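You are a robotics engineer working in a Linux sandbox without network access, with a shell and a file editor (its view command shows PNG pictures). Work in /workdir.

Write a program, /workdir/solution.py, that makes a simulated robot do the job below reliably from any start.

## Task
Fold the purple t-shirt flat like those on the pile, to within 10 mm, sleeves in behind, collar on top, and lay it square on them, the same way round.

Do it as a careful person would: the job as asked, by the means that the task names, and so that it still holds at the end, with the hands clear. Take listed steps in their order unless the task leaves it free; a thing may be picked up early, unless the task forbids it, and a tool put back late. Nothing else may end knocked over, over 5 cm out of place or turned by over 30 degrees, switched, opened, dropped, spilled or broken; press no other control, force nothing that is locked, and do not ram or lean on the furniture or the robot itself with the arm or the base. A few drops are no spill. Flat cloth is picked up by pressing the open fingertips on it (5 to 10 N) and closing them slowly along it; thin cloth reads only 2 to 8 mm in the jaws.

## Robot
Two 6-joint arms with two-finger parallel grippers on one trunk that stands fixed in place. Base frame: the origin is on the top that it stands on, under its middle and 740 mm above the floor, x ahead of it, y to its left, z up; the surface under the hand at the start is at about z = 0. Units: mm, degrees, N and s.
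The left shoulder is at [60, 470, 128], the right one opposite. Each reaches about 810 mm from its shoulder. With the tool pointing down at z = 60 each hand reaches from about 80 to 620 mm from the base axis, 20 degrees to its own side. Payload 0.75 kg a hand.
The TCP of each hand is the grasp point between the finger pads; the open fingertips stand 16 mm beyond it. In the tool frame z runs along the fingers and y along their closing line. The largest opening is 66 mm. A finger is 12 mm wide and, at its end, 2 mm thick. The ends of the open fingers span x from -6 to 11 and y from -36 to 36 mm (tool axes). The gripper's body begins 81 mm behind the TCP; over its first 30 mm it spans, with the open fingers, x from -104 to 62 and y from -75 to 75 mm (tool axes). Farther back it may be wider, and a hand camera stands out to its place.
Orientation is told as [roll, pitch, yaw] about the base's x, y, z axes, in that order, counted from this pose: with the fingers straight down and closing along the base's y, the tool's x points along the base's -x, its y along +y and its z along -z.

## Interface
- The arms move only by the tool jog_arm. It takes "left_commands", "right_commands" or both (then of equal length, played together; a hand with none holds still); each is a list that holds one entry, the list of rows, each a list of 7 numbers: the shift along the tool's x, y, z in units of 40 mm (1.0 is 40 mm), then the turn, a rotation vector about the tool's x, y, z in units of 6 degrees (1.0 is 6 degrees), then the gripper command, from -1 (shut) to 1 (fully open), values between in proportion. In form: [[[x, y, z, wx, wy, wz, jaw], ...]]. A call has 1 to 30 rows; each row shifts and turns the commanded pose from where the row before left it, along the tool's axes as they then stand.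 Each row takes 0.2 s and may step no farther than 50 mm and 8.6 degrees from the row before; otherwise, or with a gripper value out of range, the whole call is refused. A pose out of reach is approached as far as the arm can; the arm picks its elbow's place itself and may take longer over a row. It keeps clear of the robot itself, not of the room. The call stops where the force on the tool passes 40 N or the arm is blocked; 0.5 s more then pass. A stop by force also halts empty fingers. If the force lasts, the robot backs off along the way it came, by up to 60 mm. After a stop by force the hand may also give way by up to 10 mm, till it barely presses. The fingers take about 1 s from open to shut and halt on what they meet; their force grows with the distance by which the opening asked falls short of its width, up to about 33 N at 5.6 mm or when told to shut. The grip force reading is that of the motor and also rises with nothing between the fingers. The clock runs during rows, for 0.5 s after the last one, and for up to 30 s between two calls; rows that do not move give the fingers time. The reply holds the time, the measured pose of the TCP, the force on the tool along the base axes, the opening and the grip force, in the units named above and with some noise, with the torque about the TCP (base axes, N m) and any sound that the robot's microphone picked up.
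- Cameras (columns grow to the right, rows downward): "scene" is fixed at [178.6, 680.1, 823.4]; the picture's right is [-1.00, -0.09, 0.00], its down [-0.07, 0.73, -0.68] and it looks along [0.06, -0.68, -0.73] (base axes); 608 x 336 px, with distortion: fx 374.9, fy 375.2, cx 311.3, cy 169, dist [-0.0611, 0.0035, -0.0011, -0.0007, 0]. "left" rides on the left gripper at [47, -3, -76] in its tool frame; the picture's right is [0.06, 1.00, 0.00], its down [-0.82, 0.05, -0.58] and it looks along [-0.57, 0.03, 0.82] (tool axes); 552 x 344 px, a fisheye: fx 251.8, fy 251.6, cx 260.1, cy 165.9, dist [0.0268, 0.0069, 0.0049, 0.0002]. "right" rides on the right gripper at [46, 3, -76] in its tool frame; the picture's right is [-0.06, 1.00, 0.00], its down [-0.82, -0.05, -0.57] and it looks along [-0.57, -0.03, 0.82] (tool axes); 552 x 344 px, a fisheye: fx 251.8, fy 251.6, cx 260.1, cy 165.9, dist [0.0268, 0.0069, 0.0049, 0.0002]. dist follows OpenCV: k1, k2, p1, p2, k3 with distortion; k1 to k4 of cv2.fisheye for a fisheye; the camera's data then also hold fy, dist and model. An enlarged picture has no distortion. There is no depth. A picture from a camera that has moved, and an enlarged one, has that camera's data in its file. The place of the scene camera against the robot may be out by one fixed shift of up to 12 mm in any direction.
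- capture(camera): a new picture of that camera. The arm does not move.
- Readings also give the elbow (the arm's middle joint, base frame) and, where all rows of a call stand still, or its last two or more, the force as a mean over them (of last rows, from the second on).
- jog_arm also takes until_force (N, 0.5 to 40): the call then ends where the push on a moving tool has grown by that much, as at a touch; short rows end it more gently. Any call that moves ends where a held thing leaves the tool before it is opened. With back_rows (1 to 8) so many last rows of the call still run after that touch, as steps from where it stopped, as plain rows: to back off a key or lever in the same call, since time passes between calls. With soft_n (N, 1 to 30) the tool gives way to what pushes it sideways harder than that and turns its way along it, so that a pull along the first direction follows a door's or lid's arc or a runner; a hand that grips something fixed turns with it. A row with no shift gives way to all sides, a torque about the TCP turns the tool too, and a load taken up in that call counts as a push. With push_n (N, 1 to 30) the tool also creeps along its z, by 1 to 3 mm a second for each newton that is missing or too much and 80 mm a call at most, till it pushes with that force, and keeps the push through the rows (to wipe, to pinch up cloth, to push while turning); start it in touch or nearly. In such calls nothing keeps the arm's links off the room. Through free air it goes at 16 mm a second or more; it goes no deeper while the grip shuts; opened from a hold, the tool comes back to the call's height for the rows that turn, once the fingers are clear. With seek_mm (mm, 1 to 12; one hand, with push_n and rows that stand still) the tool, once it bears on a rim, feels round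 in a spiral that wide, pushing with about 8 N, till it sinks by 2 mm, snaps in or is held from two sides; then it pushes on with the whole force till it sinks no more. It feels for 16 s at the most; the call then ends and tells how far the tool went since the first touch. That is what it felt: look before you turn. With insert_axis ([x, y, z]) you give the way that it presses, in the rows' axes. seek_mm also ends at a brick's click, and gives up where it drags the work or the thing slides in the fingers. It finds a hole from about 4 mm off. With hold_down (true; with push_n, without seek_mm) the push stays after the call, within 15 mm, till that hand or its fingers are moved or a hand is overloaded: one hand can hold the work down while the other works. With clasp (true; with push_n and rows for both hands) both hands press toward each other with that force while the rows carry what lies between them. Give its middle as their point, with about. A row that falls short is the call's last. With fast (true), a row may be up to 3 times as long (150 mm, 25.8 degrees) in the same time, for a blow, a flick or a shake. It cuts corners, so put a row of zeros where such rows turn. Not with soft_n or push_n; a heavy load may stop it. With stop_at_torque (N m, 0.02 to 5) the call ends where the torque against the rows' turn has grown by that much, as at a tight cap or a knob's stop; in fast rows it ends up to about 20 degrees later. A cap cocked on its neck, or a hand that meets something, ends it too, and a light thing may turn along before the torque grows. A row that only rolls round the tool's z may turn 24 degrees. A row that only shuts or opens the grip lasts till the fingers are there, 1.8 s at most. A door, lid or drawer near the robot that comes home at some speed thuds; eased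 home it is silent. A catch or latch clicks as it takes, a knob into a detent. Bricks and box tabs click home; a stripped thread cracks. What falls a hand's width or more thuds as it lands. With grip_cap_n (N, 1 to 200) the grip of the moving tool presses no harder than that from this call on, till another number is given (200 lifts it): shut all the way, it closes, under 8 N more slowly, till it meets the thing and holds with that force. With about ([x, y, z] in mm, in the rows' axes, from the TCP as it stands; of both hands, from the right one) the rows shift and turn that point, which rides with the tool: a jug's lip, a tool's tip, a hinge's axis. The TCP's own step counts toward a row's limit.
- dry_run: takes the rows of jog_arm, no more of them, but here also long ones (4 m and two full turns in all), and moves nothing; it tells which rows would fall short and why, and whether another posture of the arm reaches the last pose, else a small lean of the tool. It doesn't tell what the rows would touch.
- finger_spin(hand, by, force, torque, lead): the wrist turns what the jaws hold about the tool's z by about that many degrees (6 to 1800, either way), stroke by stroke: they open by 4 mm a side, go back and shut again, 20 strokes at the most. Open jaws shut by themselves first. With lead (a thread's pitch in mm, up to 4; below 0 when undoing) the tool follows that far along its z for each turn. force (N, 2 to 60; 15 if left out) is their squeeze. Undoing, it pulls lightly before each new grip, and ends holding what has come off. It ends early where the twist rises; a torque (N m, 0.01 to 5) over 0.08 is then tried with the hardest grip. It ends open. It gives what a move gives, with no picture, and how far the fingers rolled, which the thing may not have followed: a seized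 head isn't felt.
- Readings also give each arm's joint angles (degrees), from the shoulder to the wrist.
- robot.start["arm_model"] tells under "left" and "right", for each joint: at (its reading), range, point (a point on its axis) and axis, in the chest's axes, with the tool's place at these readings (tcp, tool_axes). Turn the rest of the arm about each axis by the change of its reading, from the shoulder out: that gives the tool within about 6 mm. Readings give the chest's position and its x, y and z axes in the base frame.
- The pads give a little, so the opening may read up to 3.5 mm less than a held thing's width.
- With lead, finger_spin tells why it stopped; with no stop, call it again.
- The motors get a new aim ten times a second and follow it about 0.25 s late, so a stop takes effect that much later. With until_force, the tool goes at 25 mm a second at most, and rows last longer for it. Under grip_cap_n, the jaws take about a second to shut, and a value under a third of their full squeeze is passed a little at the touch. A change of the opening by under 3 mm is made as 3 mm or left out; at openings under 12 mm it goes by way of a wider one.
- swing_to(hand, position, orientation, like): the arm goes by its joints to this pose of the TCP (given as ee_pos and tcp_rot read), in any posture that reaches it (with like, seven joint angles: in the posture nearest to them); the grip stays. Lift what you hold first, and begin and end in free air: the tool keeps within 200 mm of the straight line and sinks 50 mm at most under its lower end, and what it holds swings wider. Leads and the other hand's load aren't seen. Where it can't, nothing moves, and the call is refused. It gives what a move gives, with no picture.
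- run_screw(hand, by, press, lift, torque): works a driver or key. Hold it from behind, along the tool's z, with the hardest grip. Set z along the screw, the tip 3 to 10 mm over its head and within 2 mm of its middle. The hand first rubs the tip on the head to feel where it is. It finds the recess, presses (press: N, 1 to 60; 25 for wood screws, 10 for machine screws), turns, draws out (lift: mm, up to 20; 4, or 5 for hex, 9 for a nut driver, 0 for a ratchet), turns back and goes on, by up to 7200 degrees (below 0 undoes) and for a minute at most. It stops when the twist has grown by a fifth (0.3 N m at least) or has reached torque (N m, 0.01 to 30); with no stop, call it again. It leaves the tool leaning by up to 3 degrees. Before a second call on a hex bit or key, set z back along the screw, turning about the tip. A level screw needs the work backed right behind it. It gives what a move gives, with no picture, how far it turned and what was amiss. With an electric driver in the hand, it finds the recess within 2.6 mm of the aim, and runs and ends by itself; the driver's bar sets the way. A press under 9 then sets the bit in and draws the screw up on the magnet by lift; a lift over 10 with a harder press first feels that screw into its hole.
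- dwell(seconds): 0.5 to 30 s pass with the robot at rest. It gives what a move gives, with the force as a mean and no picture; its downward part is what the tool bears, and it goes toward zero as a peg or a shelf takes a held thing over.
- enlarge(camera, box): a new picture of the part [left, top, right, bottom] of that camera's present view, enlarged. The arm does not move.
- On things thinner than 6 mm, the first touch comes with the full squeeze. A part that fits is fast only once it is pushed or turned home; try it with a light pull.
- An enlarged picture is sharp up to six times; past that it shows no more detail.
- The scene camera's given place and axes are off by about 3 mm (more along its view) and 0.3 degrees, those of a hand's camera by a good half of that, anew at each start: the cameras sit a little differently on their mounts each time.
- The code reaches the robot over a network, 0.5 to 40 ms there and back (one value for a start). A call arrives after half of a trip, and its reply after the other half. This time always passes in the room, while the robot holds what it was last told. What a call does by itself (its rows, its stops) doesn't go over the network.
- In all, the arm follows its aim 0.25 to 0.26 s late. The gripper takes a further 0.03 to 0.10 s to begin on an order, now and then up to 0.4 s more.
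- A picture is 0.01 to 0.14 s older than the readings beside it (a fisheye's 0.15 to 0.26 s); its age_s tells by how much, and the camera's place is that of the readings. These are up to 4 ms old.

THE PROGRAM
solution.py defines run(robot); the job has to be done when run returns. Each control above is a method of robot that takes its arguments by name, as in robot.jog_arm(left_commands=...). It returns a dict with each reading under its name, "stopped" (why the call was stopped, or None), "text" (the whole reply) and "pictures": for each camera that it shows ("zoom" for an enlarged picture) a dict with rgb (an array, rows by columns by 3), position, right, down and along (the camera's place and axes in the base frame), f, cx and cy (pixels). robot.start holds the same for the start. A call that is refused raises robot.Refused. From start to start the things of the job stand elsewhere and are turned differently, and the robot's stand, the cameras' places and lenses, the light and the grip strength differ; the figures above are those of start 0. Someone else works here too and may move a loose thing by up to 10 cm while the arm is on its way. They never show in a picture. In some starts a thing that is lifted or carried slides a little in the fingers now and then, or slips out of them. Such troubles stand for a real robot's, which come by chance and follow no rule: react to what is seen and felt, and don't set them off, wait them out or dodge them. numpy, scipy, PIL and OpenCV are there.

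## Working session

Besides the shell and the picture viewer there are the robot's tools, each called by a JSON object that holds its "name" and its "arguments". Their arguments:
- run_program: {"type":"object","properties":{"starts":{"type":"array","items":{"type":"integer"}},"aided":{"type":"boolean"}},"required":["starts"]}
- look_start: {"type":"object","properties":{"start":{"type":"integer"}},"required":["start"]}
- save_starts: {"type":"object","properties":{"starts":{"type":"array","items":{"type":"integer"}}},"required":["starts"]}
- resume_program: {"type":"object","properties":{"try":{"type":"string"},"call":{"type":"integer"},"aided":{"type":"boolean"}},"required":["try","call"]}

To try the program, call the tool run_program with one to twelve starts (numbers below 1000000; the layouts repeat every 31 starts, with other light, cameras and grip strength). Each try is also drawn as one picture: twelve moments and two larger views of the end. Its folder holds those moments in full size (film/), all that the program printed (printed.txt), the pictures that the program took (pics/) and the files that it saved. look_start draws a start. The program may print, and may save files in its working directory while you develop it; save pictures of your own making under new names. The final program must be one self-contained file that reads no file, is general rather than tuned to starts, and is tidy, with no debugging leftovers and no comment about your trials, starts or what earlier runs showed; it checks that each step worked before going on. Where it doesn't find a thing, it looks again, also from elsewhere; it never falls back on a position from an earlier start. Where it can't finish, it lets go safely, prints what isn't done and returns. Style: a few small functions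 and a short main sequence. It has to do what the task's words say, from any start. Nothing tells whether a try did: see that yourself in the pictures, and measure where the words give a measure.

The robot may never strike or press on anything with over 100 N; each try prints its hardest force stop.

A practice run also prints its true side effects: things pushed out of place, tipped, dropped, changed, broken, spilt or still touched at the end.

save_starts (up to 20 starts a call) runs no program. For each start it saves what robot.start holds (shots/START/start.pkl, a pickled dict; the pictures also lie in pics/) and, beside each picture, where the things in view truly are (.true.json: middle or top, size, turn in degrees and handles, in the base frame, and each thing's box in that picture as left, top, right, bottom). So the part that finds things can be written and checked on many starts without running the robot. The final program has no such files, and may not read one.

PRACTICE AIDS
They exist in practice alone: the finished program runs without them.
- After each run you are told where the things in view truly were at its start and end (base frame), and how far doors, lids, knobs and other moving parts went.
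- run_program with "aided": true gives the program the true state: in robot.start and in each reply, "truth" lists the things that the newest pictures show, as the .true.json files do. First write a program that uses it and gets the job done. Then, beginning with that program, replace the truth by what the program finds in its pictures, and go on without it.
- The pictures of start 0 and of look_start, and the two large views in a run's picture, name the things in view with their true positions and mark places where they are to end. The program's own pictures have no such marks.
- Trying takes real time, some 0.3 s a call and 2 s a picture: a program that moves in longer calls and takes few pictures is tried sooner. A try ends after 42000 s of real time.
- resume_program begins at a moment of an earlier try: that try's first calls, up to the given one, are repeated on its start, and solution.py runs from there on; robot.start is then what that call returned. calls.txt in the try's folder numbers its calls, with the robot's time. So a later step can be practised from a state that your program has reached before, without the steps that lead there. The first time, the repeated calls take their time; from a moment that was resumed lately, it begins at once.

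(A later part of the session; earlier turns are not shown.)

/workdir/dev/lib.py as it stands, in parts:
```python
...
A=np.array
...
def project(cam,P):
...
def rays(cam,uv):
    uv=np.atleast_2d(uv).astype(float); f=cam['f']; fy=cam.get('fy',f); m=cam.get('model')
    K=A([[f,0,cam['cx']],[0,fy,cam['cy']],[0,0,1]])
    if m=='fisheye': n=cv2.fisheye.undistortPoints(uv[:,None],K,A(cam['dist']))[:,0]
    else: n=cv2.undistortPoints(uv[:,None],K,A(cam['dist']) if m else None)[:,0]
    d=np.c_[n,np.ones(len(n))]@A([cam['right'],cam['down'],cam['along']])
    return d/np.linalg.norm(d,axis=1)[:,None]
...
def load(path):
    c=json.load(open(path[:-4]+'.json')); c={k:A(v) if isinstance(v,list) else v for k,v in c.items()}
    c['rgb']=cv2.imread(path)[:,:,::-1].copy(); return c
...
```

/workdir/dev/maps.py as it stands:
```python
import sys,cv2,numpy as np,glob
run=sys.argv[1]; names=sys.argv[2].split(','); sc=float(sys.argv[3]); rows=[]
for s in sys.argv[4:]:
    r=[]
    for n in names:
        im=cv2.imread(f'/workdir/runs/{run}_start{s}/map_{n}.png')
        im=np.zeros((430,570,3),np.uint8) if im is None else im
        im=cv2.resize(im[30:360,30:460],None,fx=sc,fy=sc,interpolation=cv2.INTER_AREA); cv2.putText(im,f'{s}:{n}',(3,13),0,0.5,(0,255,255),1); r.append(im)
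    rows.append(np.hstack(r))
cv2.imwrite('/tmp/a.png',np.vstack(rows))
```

View /tmp/a.png

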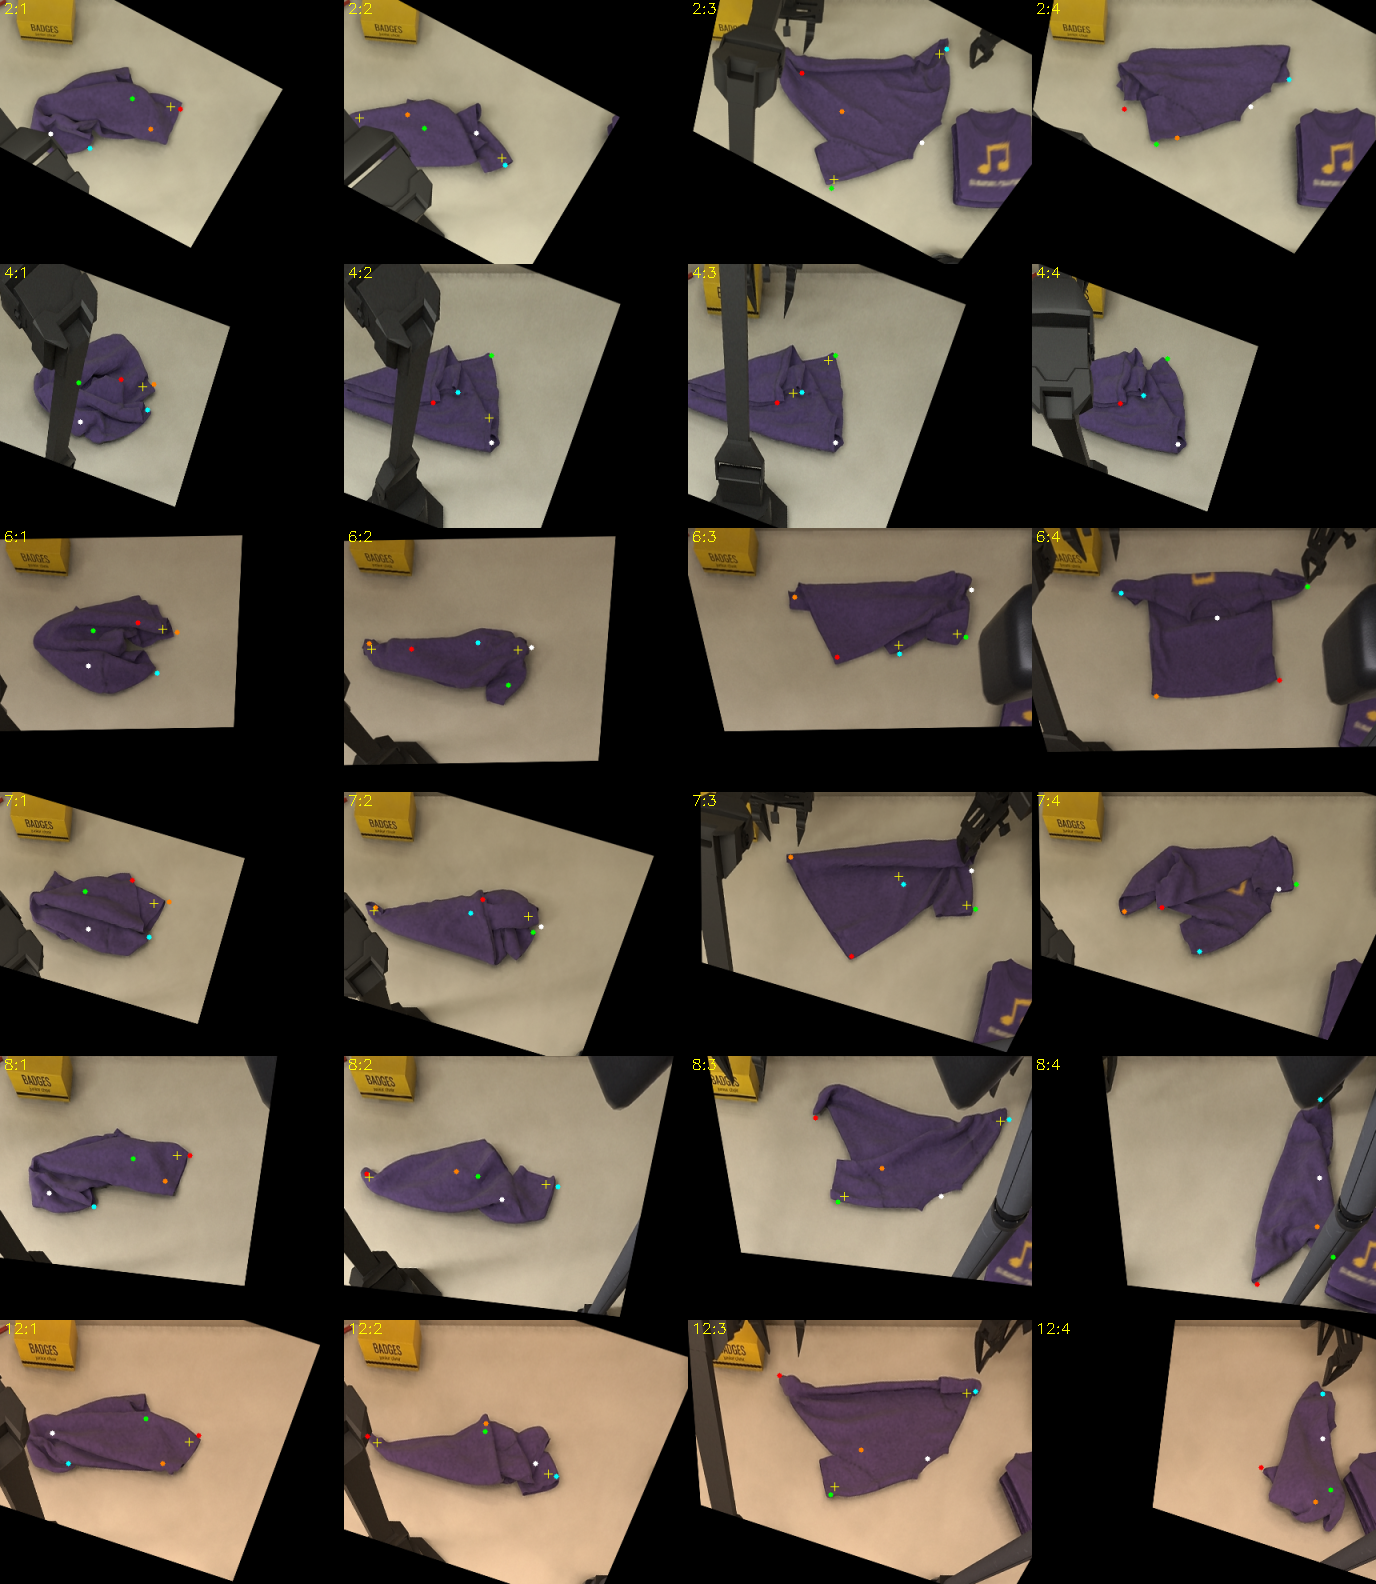

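```bash
cd /workdir; python dev/maps.py 006 1,2,3,4 0.72 14 16 19 21 25 18; grep -v -e capture -e zoom -e own= runs/006_start6/log.txt | sed 's/rot=\[[^]]*\] //' | cut -c1-170 | tail -n +8 | head -95
```

```text
    l p=[387.6, -4.8, 474.7] e=[-4.4, -6.1, -3.3] F=[-2.5, 3.5, -3.2] gap=1.8 j=[56, 29, 0, 15, -1, 77, -45]
#6 jog_arm lay t=16.6 dt=5.3 real=112 stop=None
    l p=[393.1, 515.2, 43.8] e=[3.1, -4.8, 2.8] F=[0.7, -0.3, 1.4] gap=1.8 j=[-8, 6, 0, 120, 0, 54, -8]
#7 jog_arm open t=17.8 dt=1.2 real=25 stop=None
    l p=[393.7, 515.5, 42.5] e=[3.7, -4.5, 1.5] F=[1.4, -0.5, 2.0] gap=42.6 j=[-8, 6, 0, 120, 0, 53, -8]
#8 jog_arm park t=19.7 dt=1.9 real=21 stop=None
    l p=[262.0, 636.4, 268.9] e=[2.0, -3.6, -7.1] F=[0.4, -0.9, -2.6] gap=65.6 j=[-40, -17, 0, 100, 1, 98, 0]
    r p=[280.8, -519.4, 276.1] e=[0.8, 0.6, 0.1] F=[1.2, -0.3, 0.7] gap=66.0 j=[-13, -24, 0, 105, 0, 100, 0]
pinch left (array([446.27014796, 213.08756137]), 73.44074939401602) (-106.55925060598398, 0)
#11 jog_arm above t=24.3 dt=4.6 real=3 stop=None
    l p=[448.2, 211.9, 68.1] e=[1.9, -1.2, 7.1] F=[0.8, 0.8, 1.8] gap=65.6 j=[34, 26, 0, 85, 0, 69, -72]
#13 jog_arm down t=25.3 dt=1.0 real=14 stop=None
    l p=[449.2, 210.9, 18.7] e=[2.9, -2.2, 8.7] F=[-1.1, 1.0, 9.6] gap=65.9 j=[34, 30, 0, 88, 0, 62, -72]
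#14 jog_arm shut t=33.0 dt=7.7 real=245 stop=None
    l p=[449.1, 208.7, 18.5] e=[2.8, -4.4, 8.5] F=[-0.6, 0.5, 7.9] gap=6.3 j=[34, 30, 0, 88, 0, 61, -73]
#16 jog_arm lift t=37.0 dt=4.0 real=106 stop=None
    l p=[392.1, -29.9, 590.0] e=[0.9, -3.1, -8.3] F=[-3.1, 4.4, -4.6] gap=5.1 j=[56, 22, 0, 28, 0, 35, -51]
#18 jog_arm lay t=42.8 dt=5.8 real=147 stop=None
    l p=[391.9, 526.5, 42.4] e=[1.9, -3.5, 1.4] F=[1.8, -0.5, 1.6] gap=5.0 j=[-10, 7, 0, 120, 1, 54, -10]
#19 jog_arm open t=43.9 dt=1.1 real=27 stop=None
    l p=[391.9, 526.9, 40.9] e=[1.9, -3.1, -0.1] F=[0.8, -0.1, 1.7] gap=42.9 j=[-10, 7, 0, 120, 1, 53, -10]
#20 jog_arm park t=45.8 dt=1.9 real=29 stop=None
    l p=[259.3, 643.8, 267.0] e=[-0.7, 3.8, -9.0] F=[-0.8, 0.7, -1.8] gap=65.9 j=[-42, -16, 0, 100, 1, 98, -2]
    r p=[280.2, -519.5, 276.1] e=[0.2, 0.5, 0.1] F=[1.6, -0.3, 0.7] gap=66.0 j=[-13, -25, 0, 105, 0, 100, 0]
D 365.5930888000756
pinch left (array([397.04633815, 550.9207628 ]), -119.86074722497077) (60.139252775029234, 0)
pinch right (array([394.63428941, 185.33563099]), 104.1165963729593) (74.1165963729593, 45)
#23 jog_arm above t=50.1 dt=4.3 real=8 stop=None
    l p=[400.3, 550.2, 64.1] e=[3.3, -0.7, 3.1] F=[0.1, 1.0, 1.6] gap=65.9 j=[-14, 6, 0, 115, 1, 58, 46]
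    r p=[395.7, 170.8, 52.9] e=[4.2, -3.7, -3.4] F=[0.0, 1.1, 1.0] gap=66.0 j=[60, 60, 0, 36, 14, 42, -21]
#26 jog_arm down t=51.1 dt=1.0 real=24 stop=None
    l p=[400.9, 548.9, 16.1] e=[3.9, -2.0, 6.1] F=[-2.3, -0.4, 9.8] gap=65.5 j=[-13, 12, 0, 118, 1, 50, 46]
    r p=[397.9, 174.4, 14.6] e=[6.4, -0.1, 9.3] F=[-7.1, -9.2, 9.1] gap=65.7 j=[60, 63, 0, 38, 16, 36, -24]
#27 jog_arm shut t=54.5 dt=3.4 real=91 stop=None
    l p=[401.0, 548.6, 16.0] e=[4.0, -2.3, 6.0] F=[-2.5, 0.6, 9.8] gap=4.3 j=[-13, 12, 0, 118, 1, 49, 46]
    r p=[390.8, 180.7, 15.4] e=[-0.7, 6.2, 10.1] F=[-2.7, -3.1, 7.9] gap=6.3 j=[60, 63, 0, 37, 16, 36, -24]
#30 jog_arm lift t=58.5 dt=4.0 real=77 stop=None
    l p=[250.3, 305.8, 414.8] e=[2.2, 1.3, -1.0] F=[-2.8, 1.5, -3.9] gap=4.0 j=[40, -15, 0, 68, 0, 118, 29]
    r p=[251.4, -24.3, 398.0] e=[4.5, 5.9, -15.9] F=[1.1, 0.6, -2.4] gap=5.1 j=[67, 19, 0, 34, -1, 99, 19]
#31 jog_arm stretch t=59.2 dt=0.7 real=13 stop=None
    l p=[250.1, 320.3, 417.3] e=[2.1, -4.0, 1.5] F=[2.5, -2.8, 4.0] gap=4.0 j=[38, -17, 0, 69, 0, 118, 27]
    r p=[242.1, -44.2, 411.6] e=[-5.3, 4.5, -3.0] F=[-3.2, -4.0, -4.4] gap=5.1 j=[67, 22, 0, 23, -1, 111, 19]
#32 jog_arm stretch t=60.0 dt=0.8 real=14 stop=None
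    l p=[249.7, 330.0, 416.5] e=[1.7, -4.3, 0.7] F=[1.6, -3.7, 4.4] gap=4.0 j=[36, -18, 0, 70, 0, 118, 25]
    r p=[245.0, -48.8, 401.7] e=[-2.3, 9.9, -12.9] F=[3.1, 7.8, 5.3] gap=5.2 j=[67, 19, 0, 30, -1, 108, 18]
#33 jog_arm stretch t=60.7 dt=0.7 real=15 stop=None
    l p=[249.3, 339.0, 417.0] e=[1.4, -5.2, 1.2] F=[2.0, -4.5, 4.0] gap=4.1 j=[34, -19, 0, 71, 0, 118, 23]
    r p=[239.9, -60.6, 410.7] e=[-7.7, 7.4, -4.2] F=[-3.0, -1.3, -5.9] gap=5.2 j=[67, 21, 0, 24, -1, 114, 18]
#34 jog_arm stretch t=61.4 dt=0.7 real=18 stop=None
    l p=[248.9, 348.8, 417.1] e=[1.0, -5.3, 1.3] F=[1.6, -5.7, 3.8] gap=4.0 j=[32, -20, 0, 72, 1, 118, 21]
    r p=[243.1, -65.5, 403.8] e=[-4.4, 12.5, -11.1] F=[3.3, 9.9, 6.1] gap=5.2 j=[66, 18, 0, 31, -1, 111, 17]
stretched 410.5930888000756
#36 jog_arm lay t=64.9 dt=3.5 real=86 stop=None
    l p=[536.3, 338.9, 41.4] e=[-3.7, -6.4, 0.4] F=[-6.3, 0.9, -0.2] gap=4.0 j=[15, 33, 0, 77, 1, 70, 3]
    r p=[534.8, -62.9, 36.9] e=[-2.7, 4.5, -3.8] F=[0.6, 2.3, 1.2] gap=5.1 j=[41, 58, 0, 34, 0, 77, -7]
#37 jog_arm open t=66.0 dt=1.1 real=20 stop=None
    l p=[537.7, 342.2, 41.0] e=[-2.3, -3.1, 0.0] F=[-6.1, 1.8, 0.1] gap=43.0 j=[15, 34, 0, 77, 0, 70, 3]
    r p=[537.6, -66.7, 35.6] e=[0.1, 0.7, -5.1] F=[1.1, 1.3, 1.6] gap=43.1 j=[40, 58, 0, 34, 0, 77, -7]
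#38 jog_arm park t=69.4 dt=3.4 real=19 stop=None
    l p=[263.3, 639.7, 268.3] e=[3.3, -0.3, -7.7] F=[-0.8, -0.4, -2.2] gap=66.0 j=[-41, -16, 0, 100, 1, 98, 0]
    r p=[279.6, -517.3, 275.2] e=[-0.4, 2.7, -0.8] F=[0.2, -0.1, -2.2] gap=66.0 j=[-12, -24, 0, 105, 0, 100, 1]
pinch right (array([434.56654383, -53.34213432]), 69.88327483154448) (69.8832748315445, 0)
pinch left (array([407.96347872,  93.26712377]), 3.3018656744350032) (3.301865674435007, 0)
#41 jog_arm above t=73.0 dt=3.6 real=3 stop=None
    l p=[408.9, 91.9, 65.9] e=[0.9, -1.4, 4.9] F=[0.5, -0.2, -0.3] gap=66.0 j=[47, 36, 0, 68, 0, 76, 50]
    r p=[438.2, -54.1, 60.8] e=[3.6, -0.8, -0.2] F=[0.2, -0.6, 1.2] gap=66.0 j=[48, 48, 0, 46, -1, 86, -21]
#44 jog_arm down t=74.0 dt=1.0 real=12 stop=None
    l p=[410.5, 89.8, 19.0] e=[2.5, -3.5, 9.0] F=[0.0, -0.1, 8.7] gap=65.9 j=[47, 39, 0, 72, 0, 69, 50]
    r p=[440.3, -52.7, 17.3] e=[5.7, 0.6, 7.3] F=[1.3, 2.2, 12.2] gap=65.7 j=[48, 50, 0, 51, -1, 78, -21]
#45 jog_arm shut t=78.3 dt=4.3 real=96 stop=None
    l p=[412.4, 91.0, 18.8] e=[4.4, -2.3, 8.8] F=[1.1, -0.4, 9.7] gap=4.8 j=[47, 39, 0, 72, 0, 68, 50]
    r p=[445.3, -55.6, 16.5] e=[10.7, -2.3, 6.5] F=[-0.2, -0.4, 9.3] gap=4.8 j=[48, 50, 0, 51, -1, 78, -22]
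#48 jog_arm lift t=81.5 dt=3.2 real=64 stop=None
    l p=[242.3, 284.4, 455.5] e=[-3.9, -33.7, -9.7] F=[-2.4, -25.2, -5.3] gap=5.5 j=[44, -13, 0, 58, 3, 118, 42]
    r p=[230.9, 40.0, 432.2] e=[-14.8, 26.1, -28.5] F=[3.4, 21.0, -1.7] gap=4.7 j=[72, 19, 0, 34, 0, 81, -1]
#49 jog_arm stretch t=82.2 dt=0.7 real=16 stop=None
    l p=[243.0, 312.2, 462.4] e=[-2.3, -26.1, -2.5] F=[0.5, -5.9, 5.5] gap=3.4 j=[39, -18, 0, 61, 2, 116, 39]
    r p=[230.2, 23.4, 430.3] e=[-15.6, 28.9, -31.0] F=[0.5, 7.0, -0.6] gap=4.6 j=[71, 18, 0, 34, -1, 86, -1]
#50 jog_arm stretch t=82.9 dt=0.7 real=12 stop=None
    l p=[245.4, 344.6, 466.8] e=[0.2, -3.6, 1.9] F=[1.8, -2.3, 4.0] gap=3.4 j=[34, -20, 0, 62, 0, 117, 37]
    r p=[239.8, -11.1, 454.7] e=[-6.2, 3.8, -7.2] F=[-2.0, -5.0, -6.0] gap=4.6 j=[69, 18, 0, 28, -2, 94, -2]
#51 jog_arm stretch t=83.7 dt=0.8 real=10 stop=None
    l p=[244.8, 354.5, 467.4] e=[-0.3, -3.5, 2.5] F=[1.7, -2.5, 4.0] gap=3.4 j=[32, -21, 0, 63, 0, 117, 35]
    r p=[241.6, -15.4, 448.8] e=[-4.3, 9.5, -13.1] F=[2.1, 6.1, 6.7] gap=4.6 j=[69, 16, 0, 32, -2, 92, -2]
#52 jog_arm stretch t=84.5 dt=0.8 real=11 stop=None
    l p=[244.1, 366.8, 466.6] e=[-0.9, -1.0, 1.7] F=[1.8, -1.3, 4.5] gap=3.4 j=[29, -23, 0, 64, 0, 117, 32]
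    r p=[241.1, -30.0, 456.2] e=[-4.9, 4.3, -6.2] F=[-3.4, -3.6, -5.9] gap=4.6 j=[68, 17, 0, 27, -2, 98, -2]
#53 jog_arm stretch t=85.2 dt=0.7 real=10 stop=None
    l p=[244.1, 376.0, 467.6] e=[-0.8, -1.6, 2.7] F=[1.5, -2.5, 4.3] gap=3.5 j=[26, -23, 0, 64, 1, 118, 30]
    r p=[242.5, -33.5, 451.3] e=[-3.5, 10.7, -11.1] F=[1.1, 6.9, 6.5] gap=4.6 j=[68, 15, 0, 31, -2, 97, -3]
#54 jog_arm stretch t=86.0 dt=0.8 real=10 stop=None
    l p=[244.7, 384.3, 467.1] e=[-0.1, -3.0, 2.2] F=[-0.2, -3.4, 1.2] gap=3.5 j=[24, -24, 0, 65, 1, 118, 27]
    r p=[238.6, -46.5, 457.2] e=[-7.6, 7.1, -5.7] F=[-2.2, -2.5, -6.5] gap=4.6 j=[68, 16, 0, 26, -2, 102, -3]
#55 jog_arm stretch t=86.8 dt=0.8 real=12 stop=None
    l p=[245.7, 391.9, 467.1] e=[1.0, -5.2, 2.2] F=[1.0, -5.4, 2.5] gap=3.5 j=[22, -24, 0, 65, 2, 118, 25]
```

View /tmp/a.png

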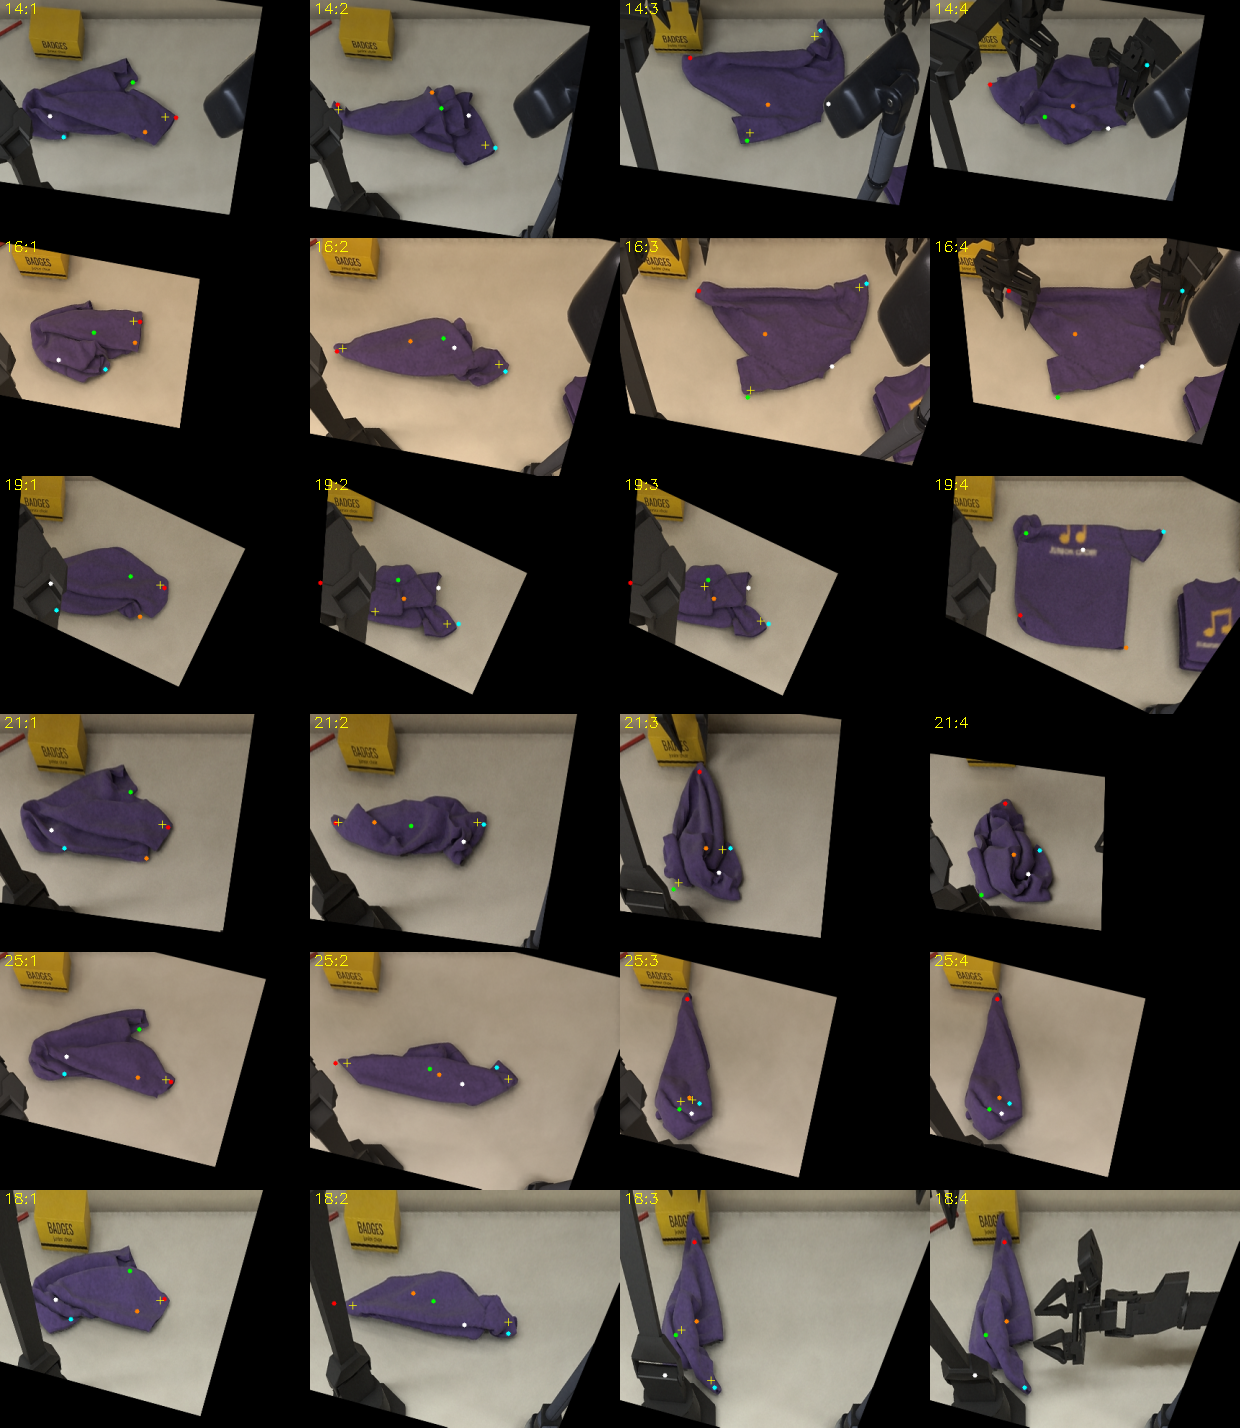

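```bash
cd /workdir; for s in 2 4 7 8 12 14 16 19 21 25 18; do echo "== $s"; grep -e 'stop=[^N]' runs/006_start$s/log.txt | cut -c1-190 | head -4; done; for s in 2 8 12 21 25 18; do echo "== $s"; grep -A2 -E 'jog_arm (push|shut|lift)' runs/006_start$s/log.txt | grep -v -e own= -e '^--' | sed -E 's/rot=\[[^]]*\] //; s/ j=.*//; s/stop=None//; s/p=\[[^,]*,[^,]*,/z=/' | tr -d '\n' | sed 's/#/\n#/g; s/  */ /g' | tail -n +3; echo; done
python - <<'E'
import cv2,numpy as np
ims=[cv2.imread(f'/workdir/runs/006_start{s}/map_{n}.png')[60:340,100:400] for s,n in((16,3),(6,4),(19,4))]
cv2.imwrite('/tmp/a.png',cv2.resize(np.hstack(ims),None,fx=2,fy=2,interpolation=cv2.INTER_CUBIC))
E
```

```text
== 2
== 4
#119 jog_arm above t=146.7 dt=2.4 real=18 stop=stopped in row 8 (right hand): the force on the tool passed its limit at 40 N (the readings are from after the stop); the commanded pose is now
#122 jog_arm down t=147.8 dt=1.1 real=25 stop=stopped in row 3 (right hand): the force on the tool passed its limit at 40 N (the readings are from after the stop); the commanded pose is now 
#123 jog_arm push t=148.8 dt=1.0 real=27 stop=stopped in row 3 (right hand): the force on the tool passed its limit at 40 N (the readings are from after the stop); the commanded pose is now 
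== 7
#45 jog_arm down t=69.2 dt=1.3 real=30 stop=stopped in row 2 (left hand): the force on the tool passed its limit at 50 N (the readings are from after the stop); the commanded pose is now the
== 8
== 12
== 14
== 16
== 19
== 21
#46 jog_arm above t=67.8 dt=2.6 real=23 stop=stopped in row 9 (right hand): the arm was blocked (hand on something outside); the commanded pose is now the measured one
#49 jog_arm down t=69.0 dt=1.2 real=24 stop=stopped in row 4 (right hand): the force on the tool passed its limit at 54 N (the readings are from after the stop); the commanded pose is now th
#50 jog_arm push t=70.0 dt=1.0 real=23 stop=stopped in row 3 (right hand): the force on the tool passed its limit at 40 N (the readings are from after the stop); the commanded pose is now th
== 25
#36 jog_arm stretch t=67.0 dt=1.4 real=27 stop=stopped in row 1 (right hand): the held thing left the tool; the commanded pose is now the measured one
== 18
#49 jog_arm down t=76.9 dt=1.0 real=3 stop=stopped in row 2 (right hand): the force on the tool passed its limit at 53 N (the readings are from after the stop); the commanded pose is now the
#50 jog_arm shut t=77.9 dt=1.0 real=7 stop=stopped in row 3 (right hand): the force on the tool passed its limit at 40 N (the readings are from after the stop); the commanded pose is now the
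== 2
#87 jog_arm push t=114.8 dt=8.5 real=172 l z= 16.8] e=[-1.4, -4.8, -3.2] F=[2.0, -2.0, 7.6] gap=4.2
#89 jog_arm lift t=118.3 dt=3.5 real=80 l z= 590.6] e=[5.1, -2.2, -11.9] F=[-3.5, 4.1, -7.5] gap=3.7
#100 jog_arm push t=140.4 dt=8.9 real=195 l z= 21.2] e=[0.8, 3.4, 1.2] F=[-0.1, 0.5, 7.7] gap=3.5 r z= 18.5] e=[4.5, 12.3, 3.2] F=[-4.7, -9.7, 9.3] gap=3.5
#103 jog_arm lift t=144.8 dt=4.4 real=77 l z= 412.3] e=[-1.7, 0.6, -3.5] F=[-2.6, 1.6, -4.5] gap=3.3 r z= 403.5] e=[5.3, 3.2, -10.8] F=[-2.2, -4.6, -5.4] gap=3.3
#120 jog_arm push t=166.7 dt=9.1 real=141 l z= 17.5] e=[217.8, 61.2, -2.5] F=[0.3, 0.9, 7.3] gap=3.7 r z= 16.1] e=[-79.8, -18.1, -0.2] F=[3.5, 3.9, 8.5] gap=3.1
#123 jog_arm lift t=170.5 dt=3.8 real=43 l z= 459.1] e=[-1.2, -2.7, -6.1] F=[-2.2, 0.4, -4.8] gap=3.7 r z= 451.3] e=[1.8, 4.2, -9.4] F=[-2.2, -6.3, -7.2] gap=2.9
== 8
#87 jog_arm push t=112.2 dt=8.7 real=227 l z= 18.5] e=[2.1, -5.2, -1.5] F=[0.0, -1.7, 7.8] gap=4.0
#89 jog_arm lift t=116.2 dt=4.0 real=89 l z= 581.1] e=[8.3, -0.7, -17.2] F=[-3.4, 5.7, -5.5] gap=3.8
#100 jog_arm push t=133.4 dt=3.5 real=78 l z= 15.9] e=[5.9, -1.5, -4.1] F=[3.8, -2.1, 5.3] gap=2.4 r z= 16.7] e=[3.2, 8.6, 1.4] F=[-5.5, -7.0, 7.5] gap=3.2
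#103 jog_arm lift t=137.2 dt=3.8 real=60 l z= 409.8] e=[-1.6, 2.9, -6.0] F=[-1.5, 1.0, -4.7] gap=2.2 r z= 400.4] e=[1.2, 5.1, -14.5] F=[-0.1, -2.2, -4.0] gap=3.2
#122 jog_arm push t=159.5 dt=8.7 real=156 l z= 16.1] e=[143.9, 147.4, -3.9] F=[-0.8, -1.5, 8.8] gap=0.0 r z= 18.3] e=[-15.2, 50.0, -1.7] F=[-6.7, -7.0, 4.1] gap=5.8
#125 jog_arm lift t=163.0 dt=3.5 real=58 l z= 454.4] e=[-1.7, 0.8, -10.8] F=[-1.5, 0.2, -3.2] gap=0.0 r z= 451.0] e=[-3.7, 1.1, -9.7] F=[-3.1, -6.8, -6.7] gap=5.8
== 12
#14 jog_arm push t=27.3 dt=4.1 real=105 l z= 17.4] e=[8.5, -0.2, -2.6] F=[2.2, -1.6, 10.1] gap=3.5
#16 jog_arm lift t=31.5 dt=4.2 real=93 l z= 582.5] e=[6.2, -5.6, -15.8] F=[-3.6, 5.8, -4.7] gap=3.5
#27 jog_arm push t=53.5 dt=8.5 real=205 l z= 16.0] e=[1.5, -1.2, -4.0] F=[1.7, -0.6, 7.0] gap=4.2 r z= 17.3] e=[8.0, 2.7, -1.7] F=[0.0, -0.8, 7.8] gap=4.2
#30 jog_arm lift t=57.1 dt=3.6 real=69 l z= 409.5] e=[2.8, 0.8, -6.3] F=[-2.1, 1.5, -4.0] gap=3.5 r z= 395.8] e=[0.1, 9.9, -18.8] F=[0.1, 0.2, -2.3] gap=4.2
#44 jog_arm push t=76.2 dt=8.2 real=137 l z= 19.0] e=[216.3, 86.9, -1.0] F=[-1.0, 0.9, 7.3] gap=0.0 r z= 17.1] e=[-18.9, 24.2, -1.9] F=[2.6, 4.7, 6.9] gap=7.7
#47 jog_arm lift t=79.8 dt=3.6 real=52 l z= 459.4] e=[-3.1, -0.5, -5.8] F=[-2.6, 0.8, -4.9] gap=0.0 r z= 454.6] e=[3.0, 0.5, -6.1] F=[-2.4, -6.2, -6.4] gap=2.8
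== 21
#14 jog_arm push t=27.8 dt=5.1 real=132 l z= 16.8] e=[1.8, -2.8, -3.2] F=[-1.1, -0.1, 7.9] gap=4.8
#16 jog_arm lift t=31.7 dt=3.9 real=99 l z= 582.9] e=[3.5, -1.0, -15.4] F=[-3.9, 7.3, -7.4] gap=4.4
#27 jog_arm push t=48.5 dt=3.5 real=94 l z= 19.7] e=[0.9, 2.4, -0.3] F=[0.9, 1.1, 7.0] gap=3.4 r z= 21.7] e=[21.7, -4.5, 6.4] F=[-2.7, -8.8, 9.4] gap=0.0
#30 jog_arm lift t=52.6 dt=4.1 real=92 l z= 411.2] e=[-0.9, 1.9, -4.6] F=[-2.1, 2.2, -5.4] gap=3.1 r z= 392.3] e=[-4.9, 12.0, -22.0] F=[1.2, 0.1, -3.3] gap=0.0
#50 jog_arm push t=70.0 dt=1.0 real=23 stop=stopped in row 3 (right hand): the force on the tool passed its limit at 40 N (the readings are from after the stop); the commanded pose is now the measured one l z= 20.3] e=[167.7, -56.1, 0.3] F=[-2.8, 0.5, 1.0] gap=49.0 r z= 25.7] e=[30.7, -217.3, 10.4] F=[4.9, 9.8, 1.8] gap=50.0
#53 jog_arm lift t=72.3 dt=2.3 real=23 l z= 188.2] e=[4.6, 129.0, -277.0] F=[-0.5, -1.6, -3.4] gap=0.0 r z= 171.5] e=[82.3, 269.8, -289.2] F=[-5.3, -5.2, -1.0] gap=0.0
== 25
#14 jog_arm shut t=33.5 dt=7.6 real=153 l z= 13.7] e=[8.5, 1.4, 3.7] F=[2.2, -0.6, 4.6] gap=3.6
#16 jog_arm lift t=37.5 dt=4.0 real=85 l z= 598.1] e=[-2.4, -1.5, -0.2] F=[-1.1, 1.0, -1.9] gap=3.2
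#27 jog_arm shut t=58.0 dt=7.5 real=153 l z= 16.9] e=[2.4, 0.2, 6.9] F=[-1.6, 1.4, 9.5] gap=4.4 r z= 19.5] e=[-7.1, 3.0, 10.0] F=[-5.2, -4.1, 15.6] gap=7.0
#30 jog_arm lift t=62.1 dt=4.1 real=69 l z= 414.0] e=[-2.4, -0.8, -1.8] F=[-1.9, 1.9, -4.0] gap=4.2 r z= 411.6] e=[-1.8, 3.6, -3.3] F=[-1.9, -4.4, -5.1] gap=5.1
#50 jog_arm shut t=85.0 dt=2.9 real=2 l z= 105.9] e=[-3.9, 37.5, 95.9] F=[-0.5, -0.5, 0.8] gap=0.0 r z= 95.3] e=[-11.3, -233.8, 90.0] F=[1.5, 4.7, -0.6] gap=0.0
#53 jog_arm lift t=87.9 dt=2.9 real=2 l z= 450.1] e=[28.0, 93.6, -15.1] F=[-2.7, 1.9, -4.4] gap=0.0 r z= 481.1] e=[-7.5, -19.7, 20.4] F=[-0.3, -0.9, -2.6] gap=0.0
== 18
#14 jog_arm shut t=29.5 dt=2.7 real=59 l z= 18.2] e=[2.3, -4.7, 8.2] F=[-0.7, -1.3, 9.4] gap=3.3
#16 jog_arm lift t=33.7 dt=4.2 real=92 l z= 593.3] e=[1.4, -2.0, -5.0] F=[-3.3, 5.7, -5.9] gap=3.3
#27 jog_arm shut t=55.0 dt=6.9 real=182 l z= 17.9] e=[6.0, -1.4, 7.9] F=[-3.7, 0.1, 15.6] gap=6.9 r z= 21.6] e=[-1.5, 1.8, 12.1] F=[-7.2, -10.3, 14.7] gap=0.0
#30 jog_arm lift t=59.3 dt=4.3 real=95 l z= 410.7] e=[-0.1, 0.3, -5.1] F=[-0.9, 1.4, -3.7] gap=6.3 r z= 404.4] e=[0.2, 7.5, -10.2] F=[-0.1, -1.7, -2.3] gap=0.0
#50 jog_arm shut t=77.9 dt=1.0 real=7 stop=stopped in row 3 (right hand): the force on the tool passed its limit at 40 N (the readings are from after the stop); the commanded pose is now the measured one l z= 18.0] e=[153.2, -108.0, 8.0] F=[-3.7, 1.3, 0.7] gap=27.9 r z= 25.7] e=[-46.5, -310.5, 20.4] F=[2.1, 5.9, 1.2] gap=35.7
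#53 jog_arm lift t=80.7 dt=2.8 real=3 l z= 208.1] e=[66.0, 126.5, -257.1] F=[0.2, 0.1, -2.9] gap=0.0 r z= 178.2] e=[-78.3, 302.6, -282.5] F=[0.9, -2.4, 5.1] gap=0.0
```

View /tmp/a.png

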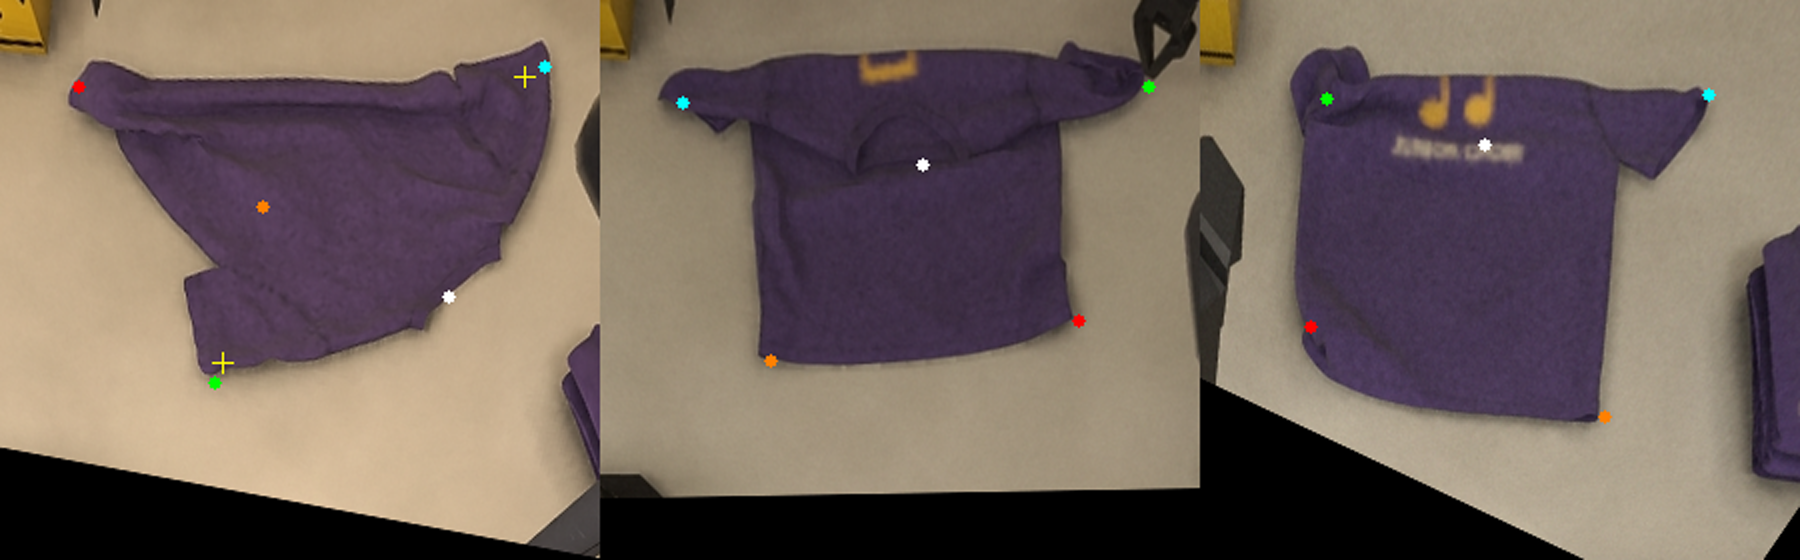

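```bash
cd /workdir; grep -v -e own= -e capture -e zoom runs/006_start2/log.txt | sed 's/rot=\[[^]]*\] //' | grep -A12 'jog_arm open t=15' | cut -c1-330; echo; grep -v -e own= -e capture -e zoom runs/006_start16/log.txt | sed 's/rot=\[[^]]*\] //' | tail -32 | cut -c1-300 | head -22;  cat runs/006_start*/log.txt | grep '^    ' | grep -v -e '^    [lr] p=' -e own= | sed -E 's/[0-9.]+/N/g' | cut -c1-260 | sort | uniq -c | sort -rn | head -20
```

```text
#112 jog_arm open t=154.0 dt=1.3 real=18 stop=None
    l p=[536.9, 365.6, 35.2] e=[-3.1, -1.6, -5.8] F=[-4.3, 0.8, 0.6] gap=42.5 j=[12, 33, 0, 79, 0, 69, 1]
    r p=[539.3, -92.9, 23.4] e=[0.6, -4.6, -17.5] F=[3.2, 2.5, 0.9] gap=43.1 j=[38, 65, 0, 20, 0, 91, -9]
  !! reach right [532. -93. 120.] None
#113 jog_arm park t=155.2 dt=1.2 real=13 stop=None
    l p=[535.8, 365.8, 60.7] e=[275.8, -274.2, -215.3] F=[-0.1, 0.3, -2.3] gap=65.6 j=[12, 32, 0, 76, 0, 75, 1]
    r p=[535.0, -97.4, 37.6] e=[255.0, 422.6, -238.4] F=[1.7, 1.2, -1.1] gap=66.0 j=[38, 66, 0, 17, 0, 95, -9]
    right hand out of reach, approached as far as the arm can: row 1 (row 1: the arm is stretched; short by 10.0 mm and 0.0 degrees)
pinch right (array([565.34002332,  -8.34403731]), 122.0053832080835) (82.00538320808352, 40)
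pinch left (array([250.61092825, 254.30651987]), -20.469189632482173) (-20.469189632482177, 0)
#116 jog_arm above t=156.8 dt=1.6 real=11 stop=None
    l p=[466.0, 316.0, 33.4] e=[215.4, 61.7, -27.6] F=[6.2, -2.0, -1.1] gap=65.6 j=[21, 24, 0, 95, 0, 63, -4]
    r p=[489.4, -17.6, 28.1] e=[-74.5, 0.9, -29.2] F=[1.8, 2.5, 0.4] gap=66.0 j=[45, 67, 0, 16, 5, 89, -16]

    r p=[485.4, -33.0, 72.5] e=[-79.1, 22.5, 16.2] F=[-4.0, -2.6, -0.3] gap=49.8 j=[43, 63, 0, 16, 8, 95, -24]
    right hand out of reach, approached as far as the arm can: row 3 (row 3: the arm is stretched; short by 7.0 mm and 1.0 degrees)
#46 jog_arm down t=73.1 dt=1.1 real=6 stop=None
    l p=[478.5, 344.3, 41.2] e=[200.8, 88.1, 31.2] F=[0.1, -0.6, 2.4] gap=49.8 j=[16, 23, 0, 95, 0, 62, -9]
    r p=[469.6, -54.1, 23.0] e=[-94.9, 1.4, 17.7] F=[8.1, 7.1, -0.1] gap=49.8 j=[42, 50, 0, 50, 9, 74, -28]
#47 jog_arm shut t=76.3 dt=3.2 real=40 stop=None
    l p=[477.4, 344.6, 37.2] e=[199.7, 88.4, 27.2] F=[0.5, 0.1, 0.5] gap=0.0 j=[17, 23, 0, 95, 0, 62, -9]
    r p=[468.4, -57.4, 24.3] e=[-96.1, -1.9, 19.0] F=[0.3, 0.1, 0.0] gap=0.0 j=[42, 50, 0, 51, 9, 74, -28]
#50 jog_arm lift t=77.3 dt=1.0 real=10 stop=None
    l p=[473.2, 346.0, 68.9] e=[227.0, 27.9, -396.3] F=[0.4, 0.1, -2.5] gap=0.0 j=[16, 21, 0, 93, 0, 68, -9]
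    r p=[478.5, -36.0, 61.6] e=[232.8, -49.9, -399.1] F=[-3.3, -3.6, 0.0] gap=0.0 j=[45, 64, 0, 16, 2, 97, -25]
    right hand out of reach, approached as far as the arm can: row 1 (row 1: the arm is stretched; short by 4.0 mm and 0.0 degrees)
#51 jog_arm stretch t=78.0 dt=0.7 real=1 stop=None
    l p=[476.1, 361.6, 77.1] e=[230.8, 23.3, -387.8] F=[4.7, -1.5, -0.9] gap=0.0 j=[14, 18, 0, 96, 0, 65, -12]
    r p=[471.5, -47.8, 59.6] e=[225.7, -42.3, -401.7] F=[0.8, 1.9, -2.0] gap=0.0 j=[45, 64, 0, 17, 2, 100, -25]
#52 jog_arm stretch t=78.8 dt=0.8 real=1 stop=None
    l p=[476.7, 370.5, 80.2] e=[231.5, 22.3, -384.7] F=[5.3, -1.6, -1.6] gap=0.0 j=[14, 17, 0, 96, 0, 64, -13]
    r p=[472.0, -48.0, 66.1] e=[226.0, -33.1, -395.8] F=[-1.4, -1.2, -1.9] gap=0.0 j=[45, 63, 0, 16, 2, 101, -25]
    right hand out of reach, approached as far as the arm can: row 1 (row 1: the arm is stretched; short by 9.0 mm and 3.0 degrees)
stretched 335
#54 jog_arm lay t=80.1 dt=1.3 real=1 stop=None
    l p=[416.2, 376.5, 39.4] e=[-123.8, 39.0, -1.6] F=[0.8, 0.1, 1.9] gap=0.0 j=[16, 17, 0, 106, -3, 66, -9]
     23     right hand out of reach, approached as far as the arm can: row N (row N: the arm is stretched; short by N mm and N degrees)
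     20     stops so far: N, the hardest at N N
      7     right hand out of reach, approached as far as the arm can: row N (row N: joint N at its end (N is at the shoulder); short by N mm and N degrees)
      5     right hand out of reach, approached as far as the arm can: row N (row N: the arm is stretched; short by N mm and N degrees) | stops so far: N, the hardest at N N
      5     right hand out of reach, approached as far as the arm can: row N (row N: joint N at its end (N is at the shoulder); short by N mm and N degrees) | stops so far: N, the hardest at N N
      4     right hand out of reach, approached as far as the arm can: row N (row N: joint N at its end (N is at the shoulder); short by N mm and N degrees) | stops so far: N, the hardest at N N | stopped in row N (right hand): the force on the tool passed its limit a
      3     stops so far: N, the hardest at N N | stopped in row N (right hand): the force on the tool passed its limit at N N (the readings are from after the stop); the commanded pose is now the measured one
      2     right hand out of reach, approached as far as the arm can: row N (row N: the arm can't take that pose from this posture; short by N mm and N degrees) | stops so far: N, the hardest at N N
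      1     stops so far: N, the hardest at N N | stopped in row N (left hand): the force on the tool passed its limit at N N (the readings are from after the stop); the commanded pose is now the measured one
      1     stops so far: N | stopped in row N (right hand): the arm was blocked (hand on something outside); the commanded pose is now the measured one
      1     stopped in row N (right hand): the held thing left the tool; the commanded pose is now the measured one
      1     right hand out of reach, approached as far as the arm can: row N (row N: the arm would meet the robot's body; short by N mm and N degrees)
      1     left hand out of reach, approached as far as the arm can: row N (row N: joint N at its end (N is at the shoulder); short by N mm and N degrees)
```

```bash
cd /workdir/dev; cat > calib0.py <<'E'
from lib import *
import pickle,glob
from scipy.optimize import least_squares
sift=cv2.SIFT_create(contrastThreshold=0.01)
def bookmap(cam,book,S=1.0):
    R=Ro.from_euler('z',book['yaw'],degrees=True).as_matrix()
    gx,gy=np.meshgrid(np.arange(-160,160,S),np.arange(-200,200,S),indexing='ij')
    P=np.c_[gx.ravel(),gy.ravel(),np.full(gx.size,8.)]@R.T+book['centre']
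    u=project(cam,P).astype(np.float32).reshape(*gx.shape,2)
    return cv2.remap(cam['rgb'],u[...,0],u[...,1],cv2.INTER_CUBIC),P.reshape(*gx.shape,3),u
def adj(cam,x):
    c=dict(cam); Q=Ro.from_rotvec(x[:3],degrees=True).as_matrix()
    for k in('right','down','along'): c[k]=Q@cam[k]
    c['position']=cam['position']+x[3:]; return c
def feats(im):
    m=np.zeros(im.shape[:2],np.uint8); m[30:290,30:370]=1
    k,d=sift.detectAndCompute(cv2.cvtColor(im,cv2.COLOR_RGB2GRAY),m); return A([p.pt for p in k]),d
out={}
for s in (2,4,8,19):
    book=[t for t in json.load(open(f'../shots/{s}/pics/000_scene.true.json'))['things'] if 'book' in t['name']][0]
    cams=[pickle.load(open(f,'rb')) for f in sorted(glob.glob(f'../runs/006_start{s}/cal_*.pkl'))]
    rs=[json.load(open(f)) for f in sorted(glob.glob(f'../runs/006_start{s}/cal_*.json'))]
    M=[bookmap(c,book) for c in cams]; F=[feats(m[0]) for m in M]
    obs=[]
    for i in range(len(cams)):
        for j in range(i):
            if len(F[i][0])<8 or len(F[j][0])<8: continue
            mm=[a for a,b in cv2.BFMatcher().knnMatch(F[i][1],F[j][1],k=2) if a.distance<0.75*b.distance and np.linalg.norm(F[i][0][a.queryIdx]-F[j][0][a.trainIdx])<70]
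            if len(mm)<15: continue
            a=F[i][0][[m.queryIdx for m in mm]]; b=F[j][0][[m.trainIdx for m in mm]]
            H,inl=cv2.findHomography(a,b,cv2.RANSAC,1.2); inl=inl.ravel()>0
            if inl.sum()<12: continue
            g=lambda k,p: np.c_[[cv2.remap(M[k][2][...,c].copy(),p[:,:1].astype(np.float32),p[:,1:].astype(np.float32),cv2.INTER_LINEAR)[:,0] for c in (0,1)]].T
            idx=np.random.permutation(np.nonzero(inl)[0])[:25]
            obs.append((i,j,rays(cams[i],g(i,a[idx])),rays(cams[j],g(j,b[idx]))))
    out[s]=dict(cams=[{k:v for k,v in c.items() if k!='rgb'} for c in cams],rs=rs,obs=obs,book=book)
    print(s,len(obs),len({o[0] for o in obs}|{o[1] for o in obs}))
    if s==2: cv2.imwrite('/tmp/a.png',np.vstack([np.hstack([m[0][::2,::2,::-1] for m in M[i:i+8]]) for i in (0,8)]))
pickle.dump(out,open('/tmp/cal.pkl','wb'))
E
time python calib0.py
```

```text
2 630 36
4 630 36
8 630 36
19 630 36
real	0m15.953s
user	0m24.507s
sys	0m1.430s
```

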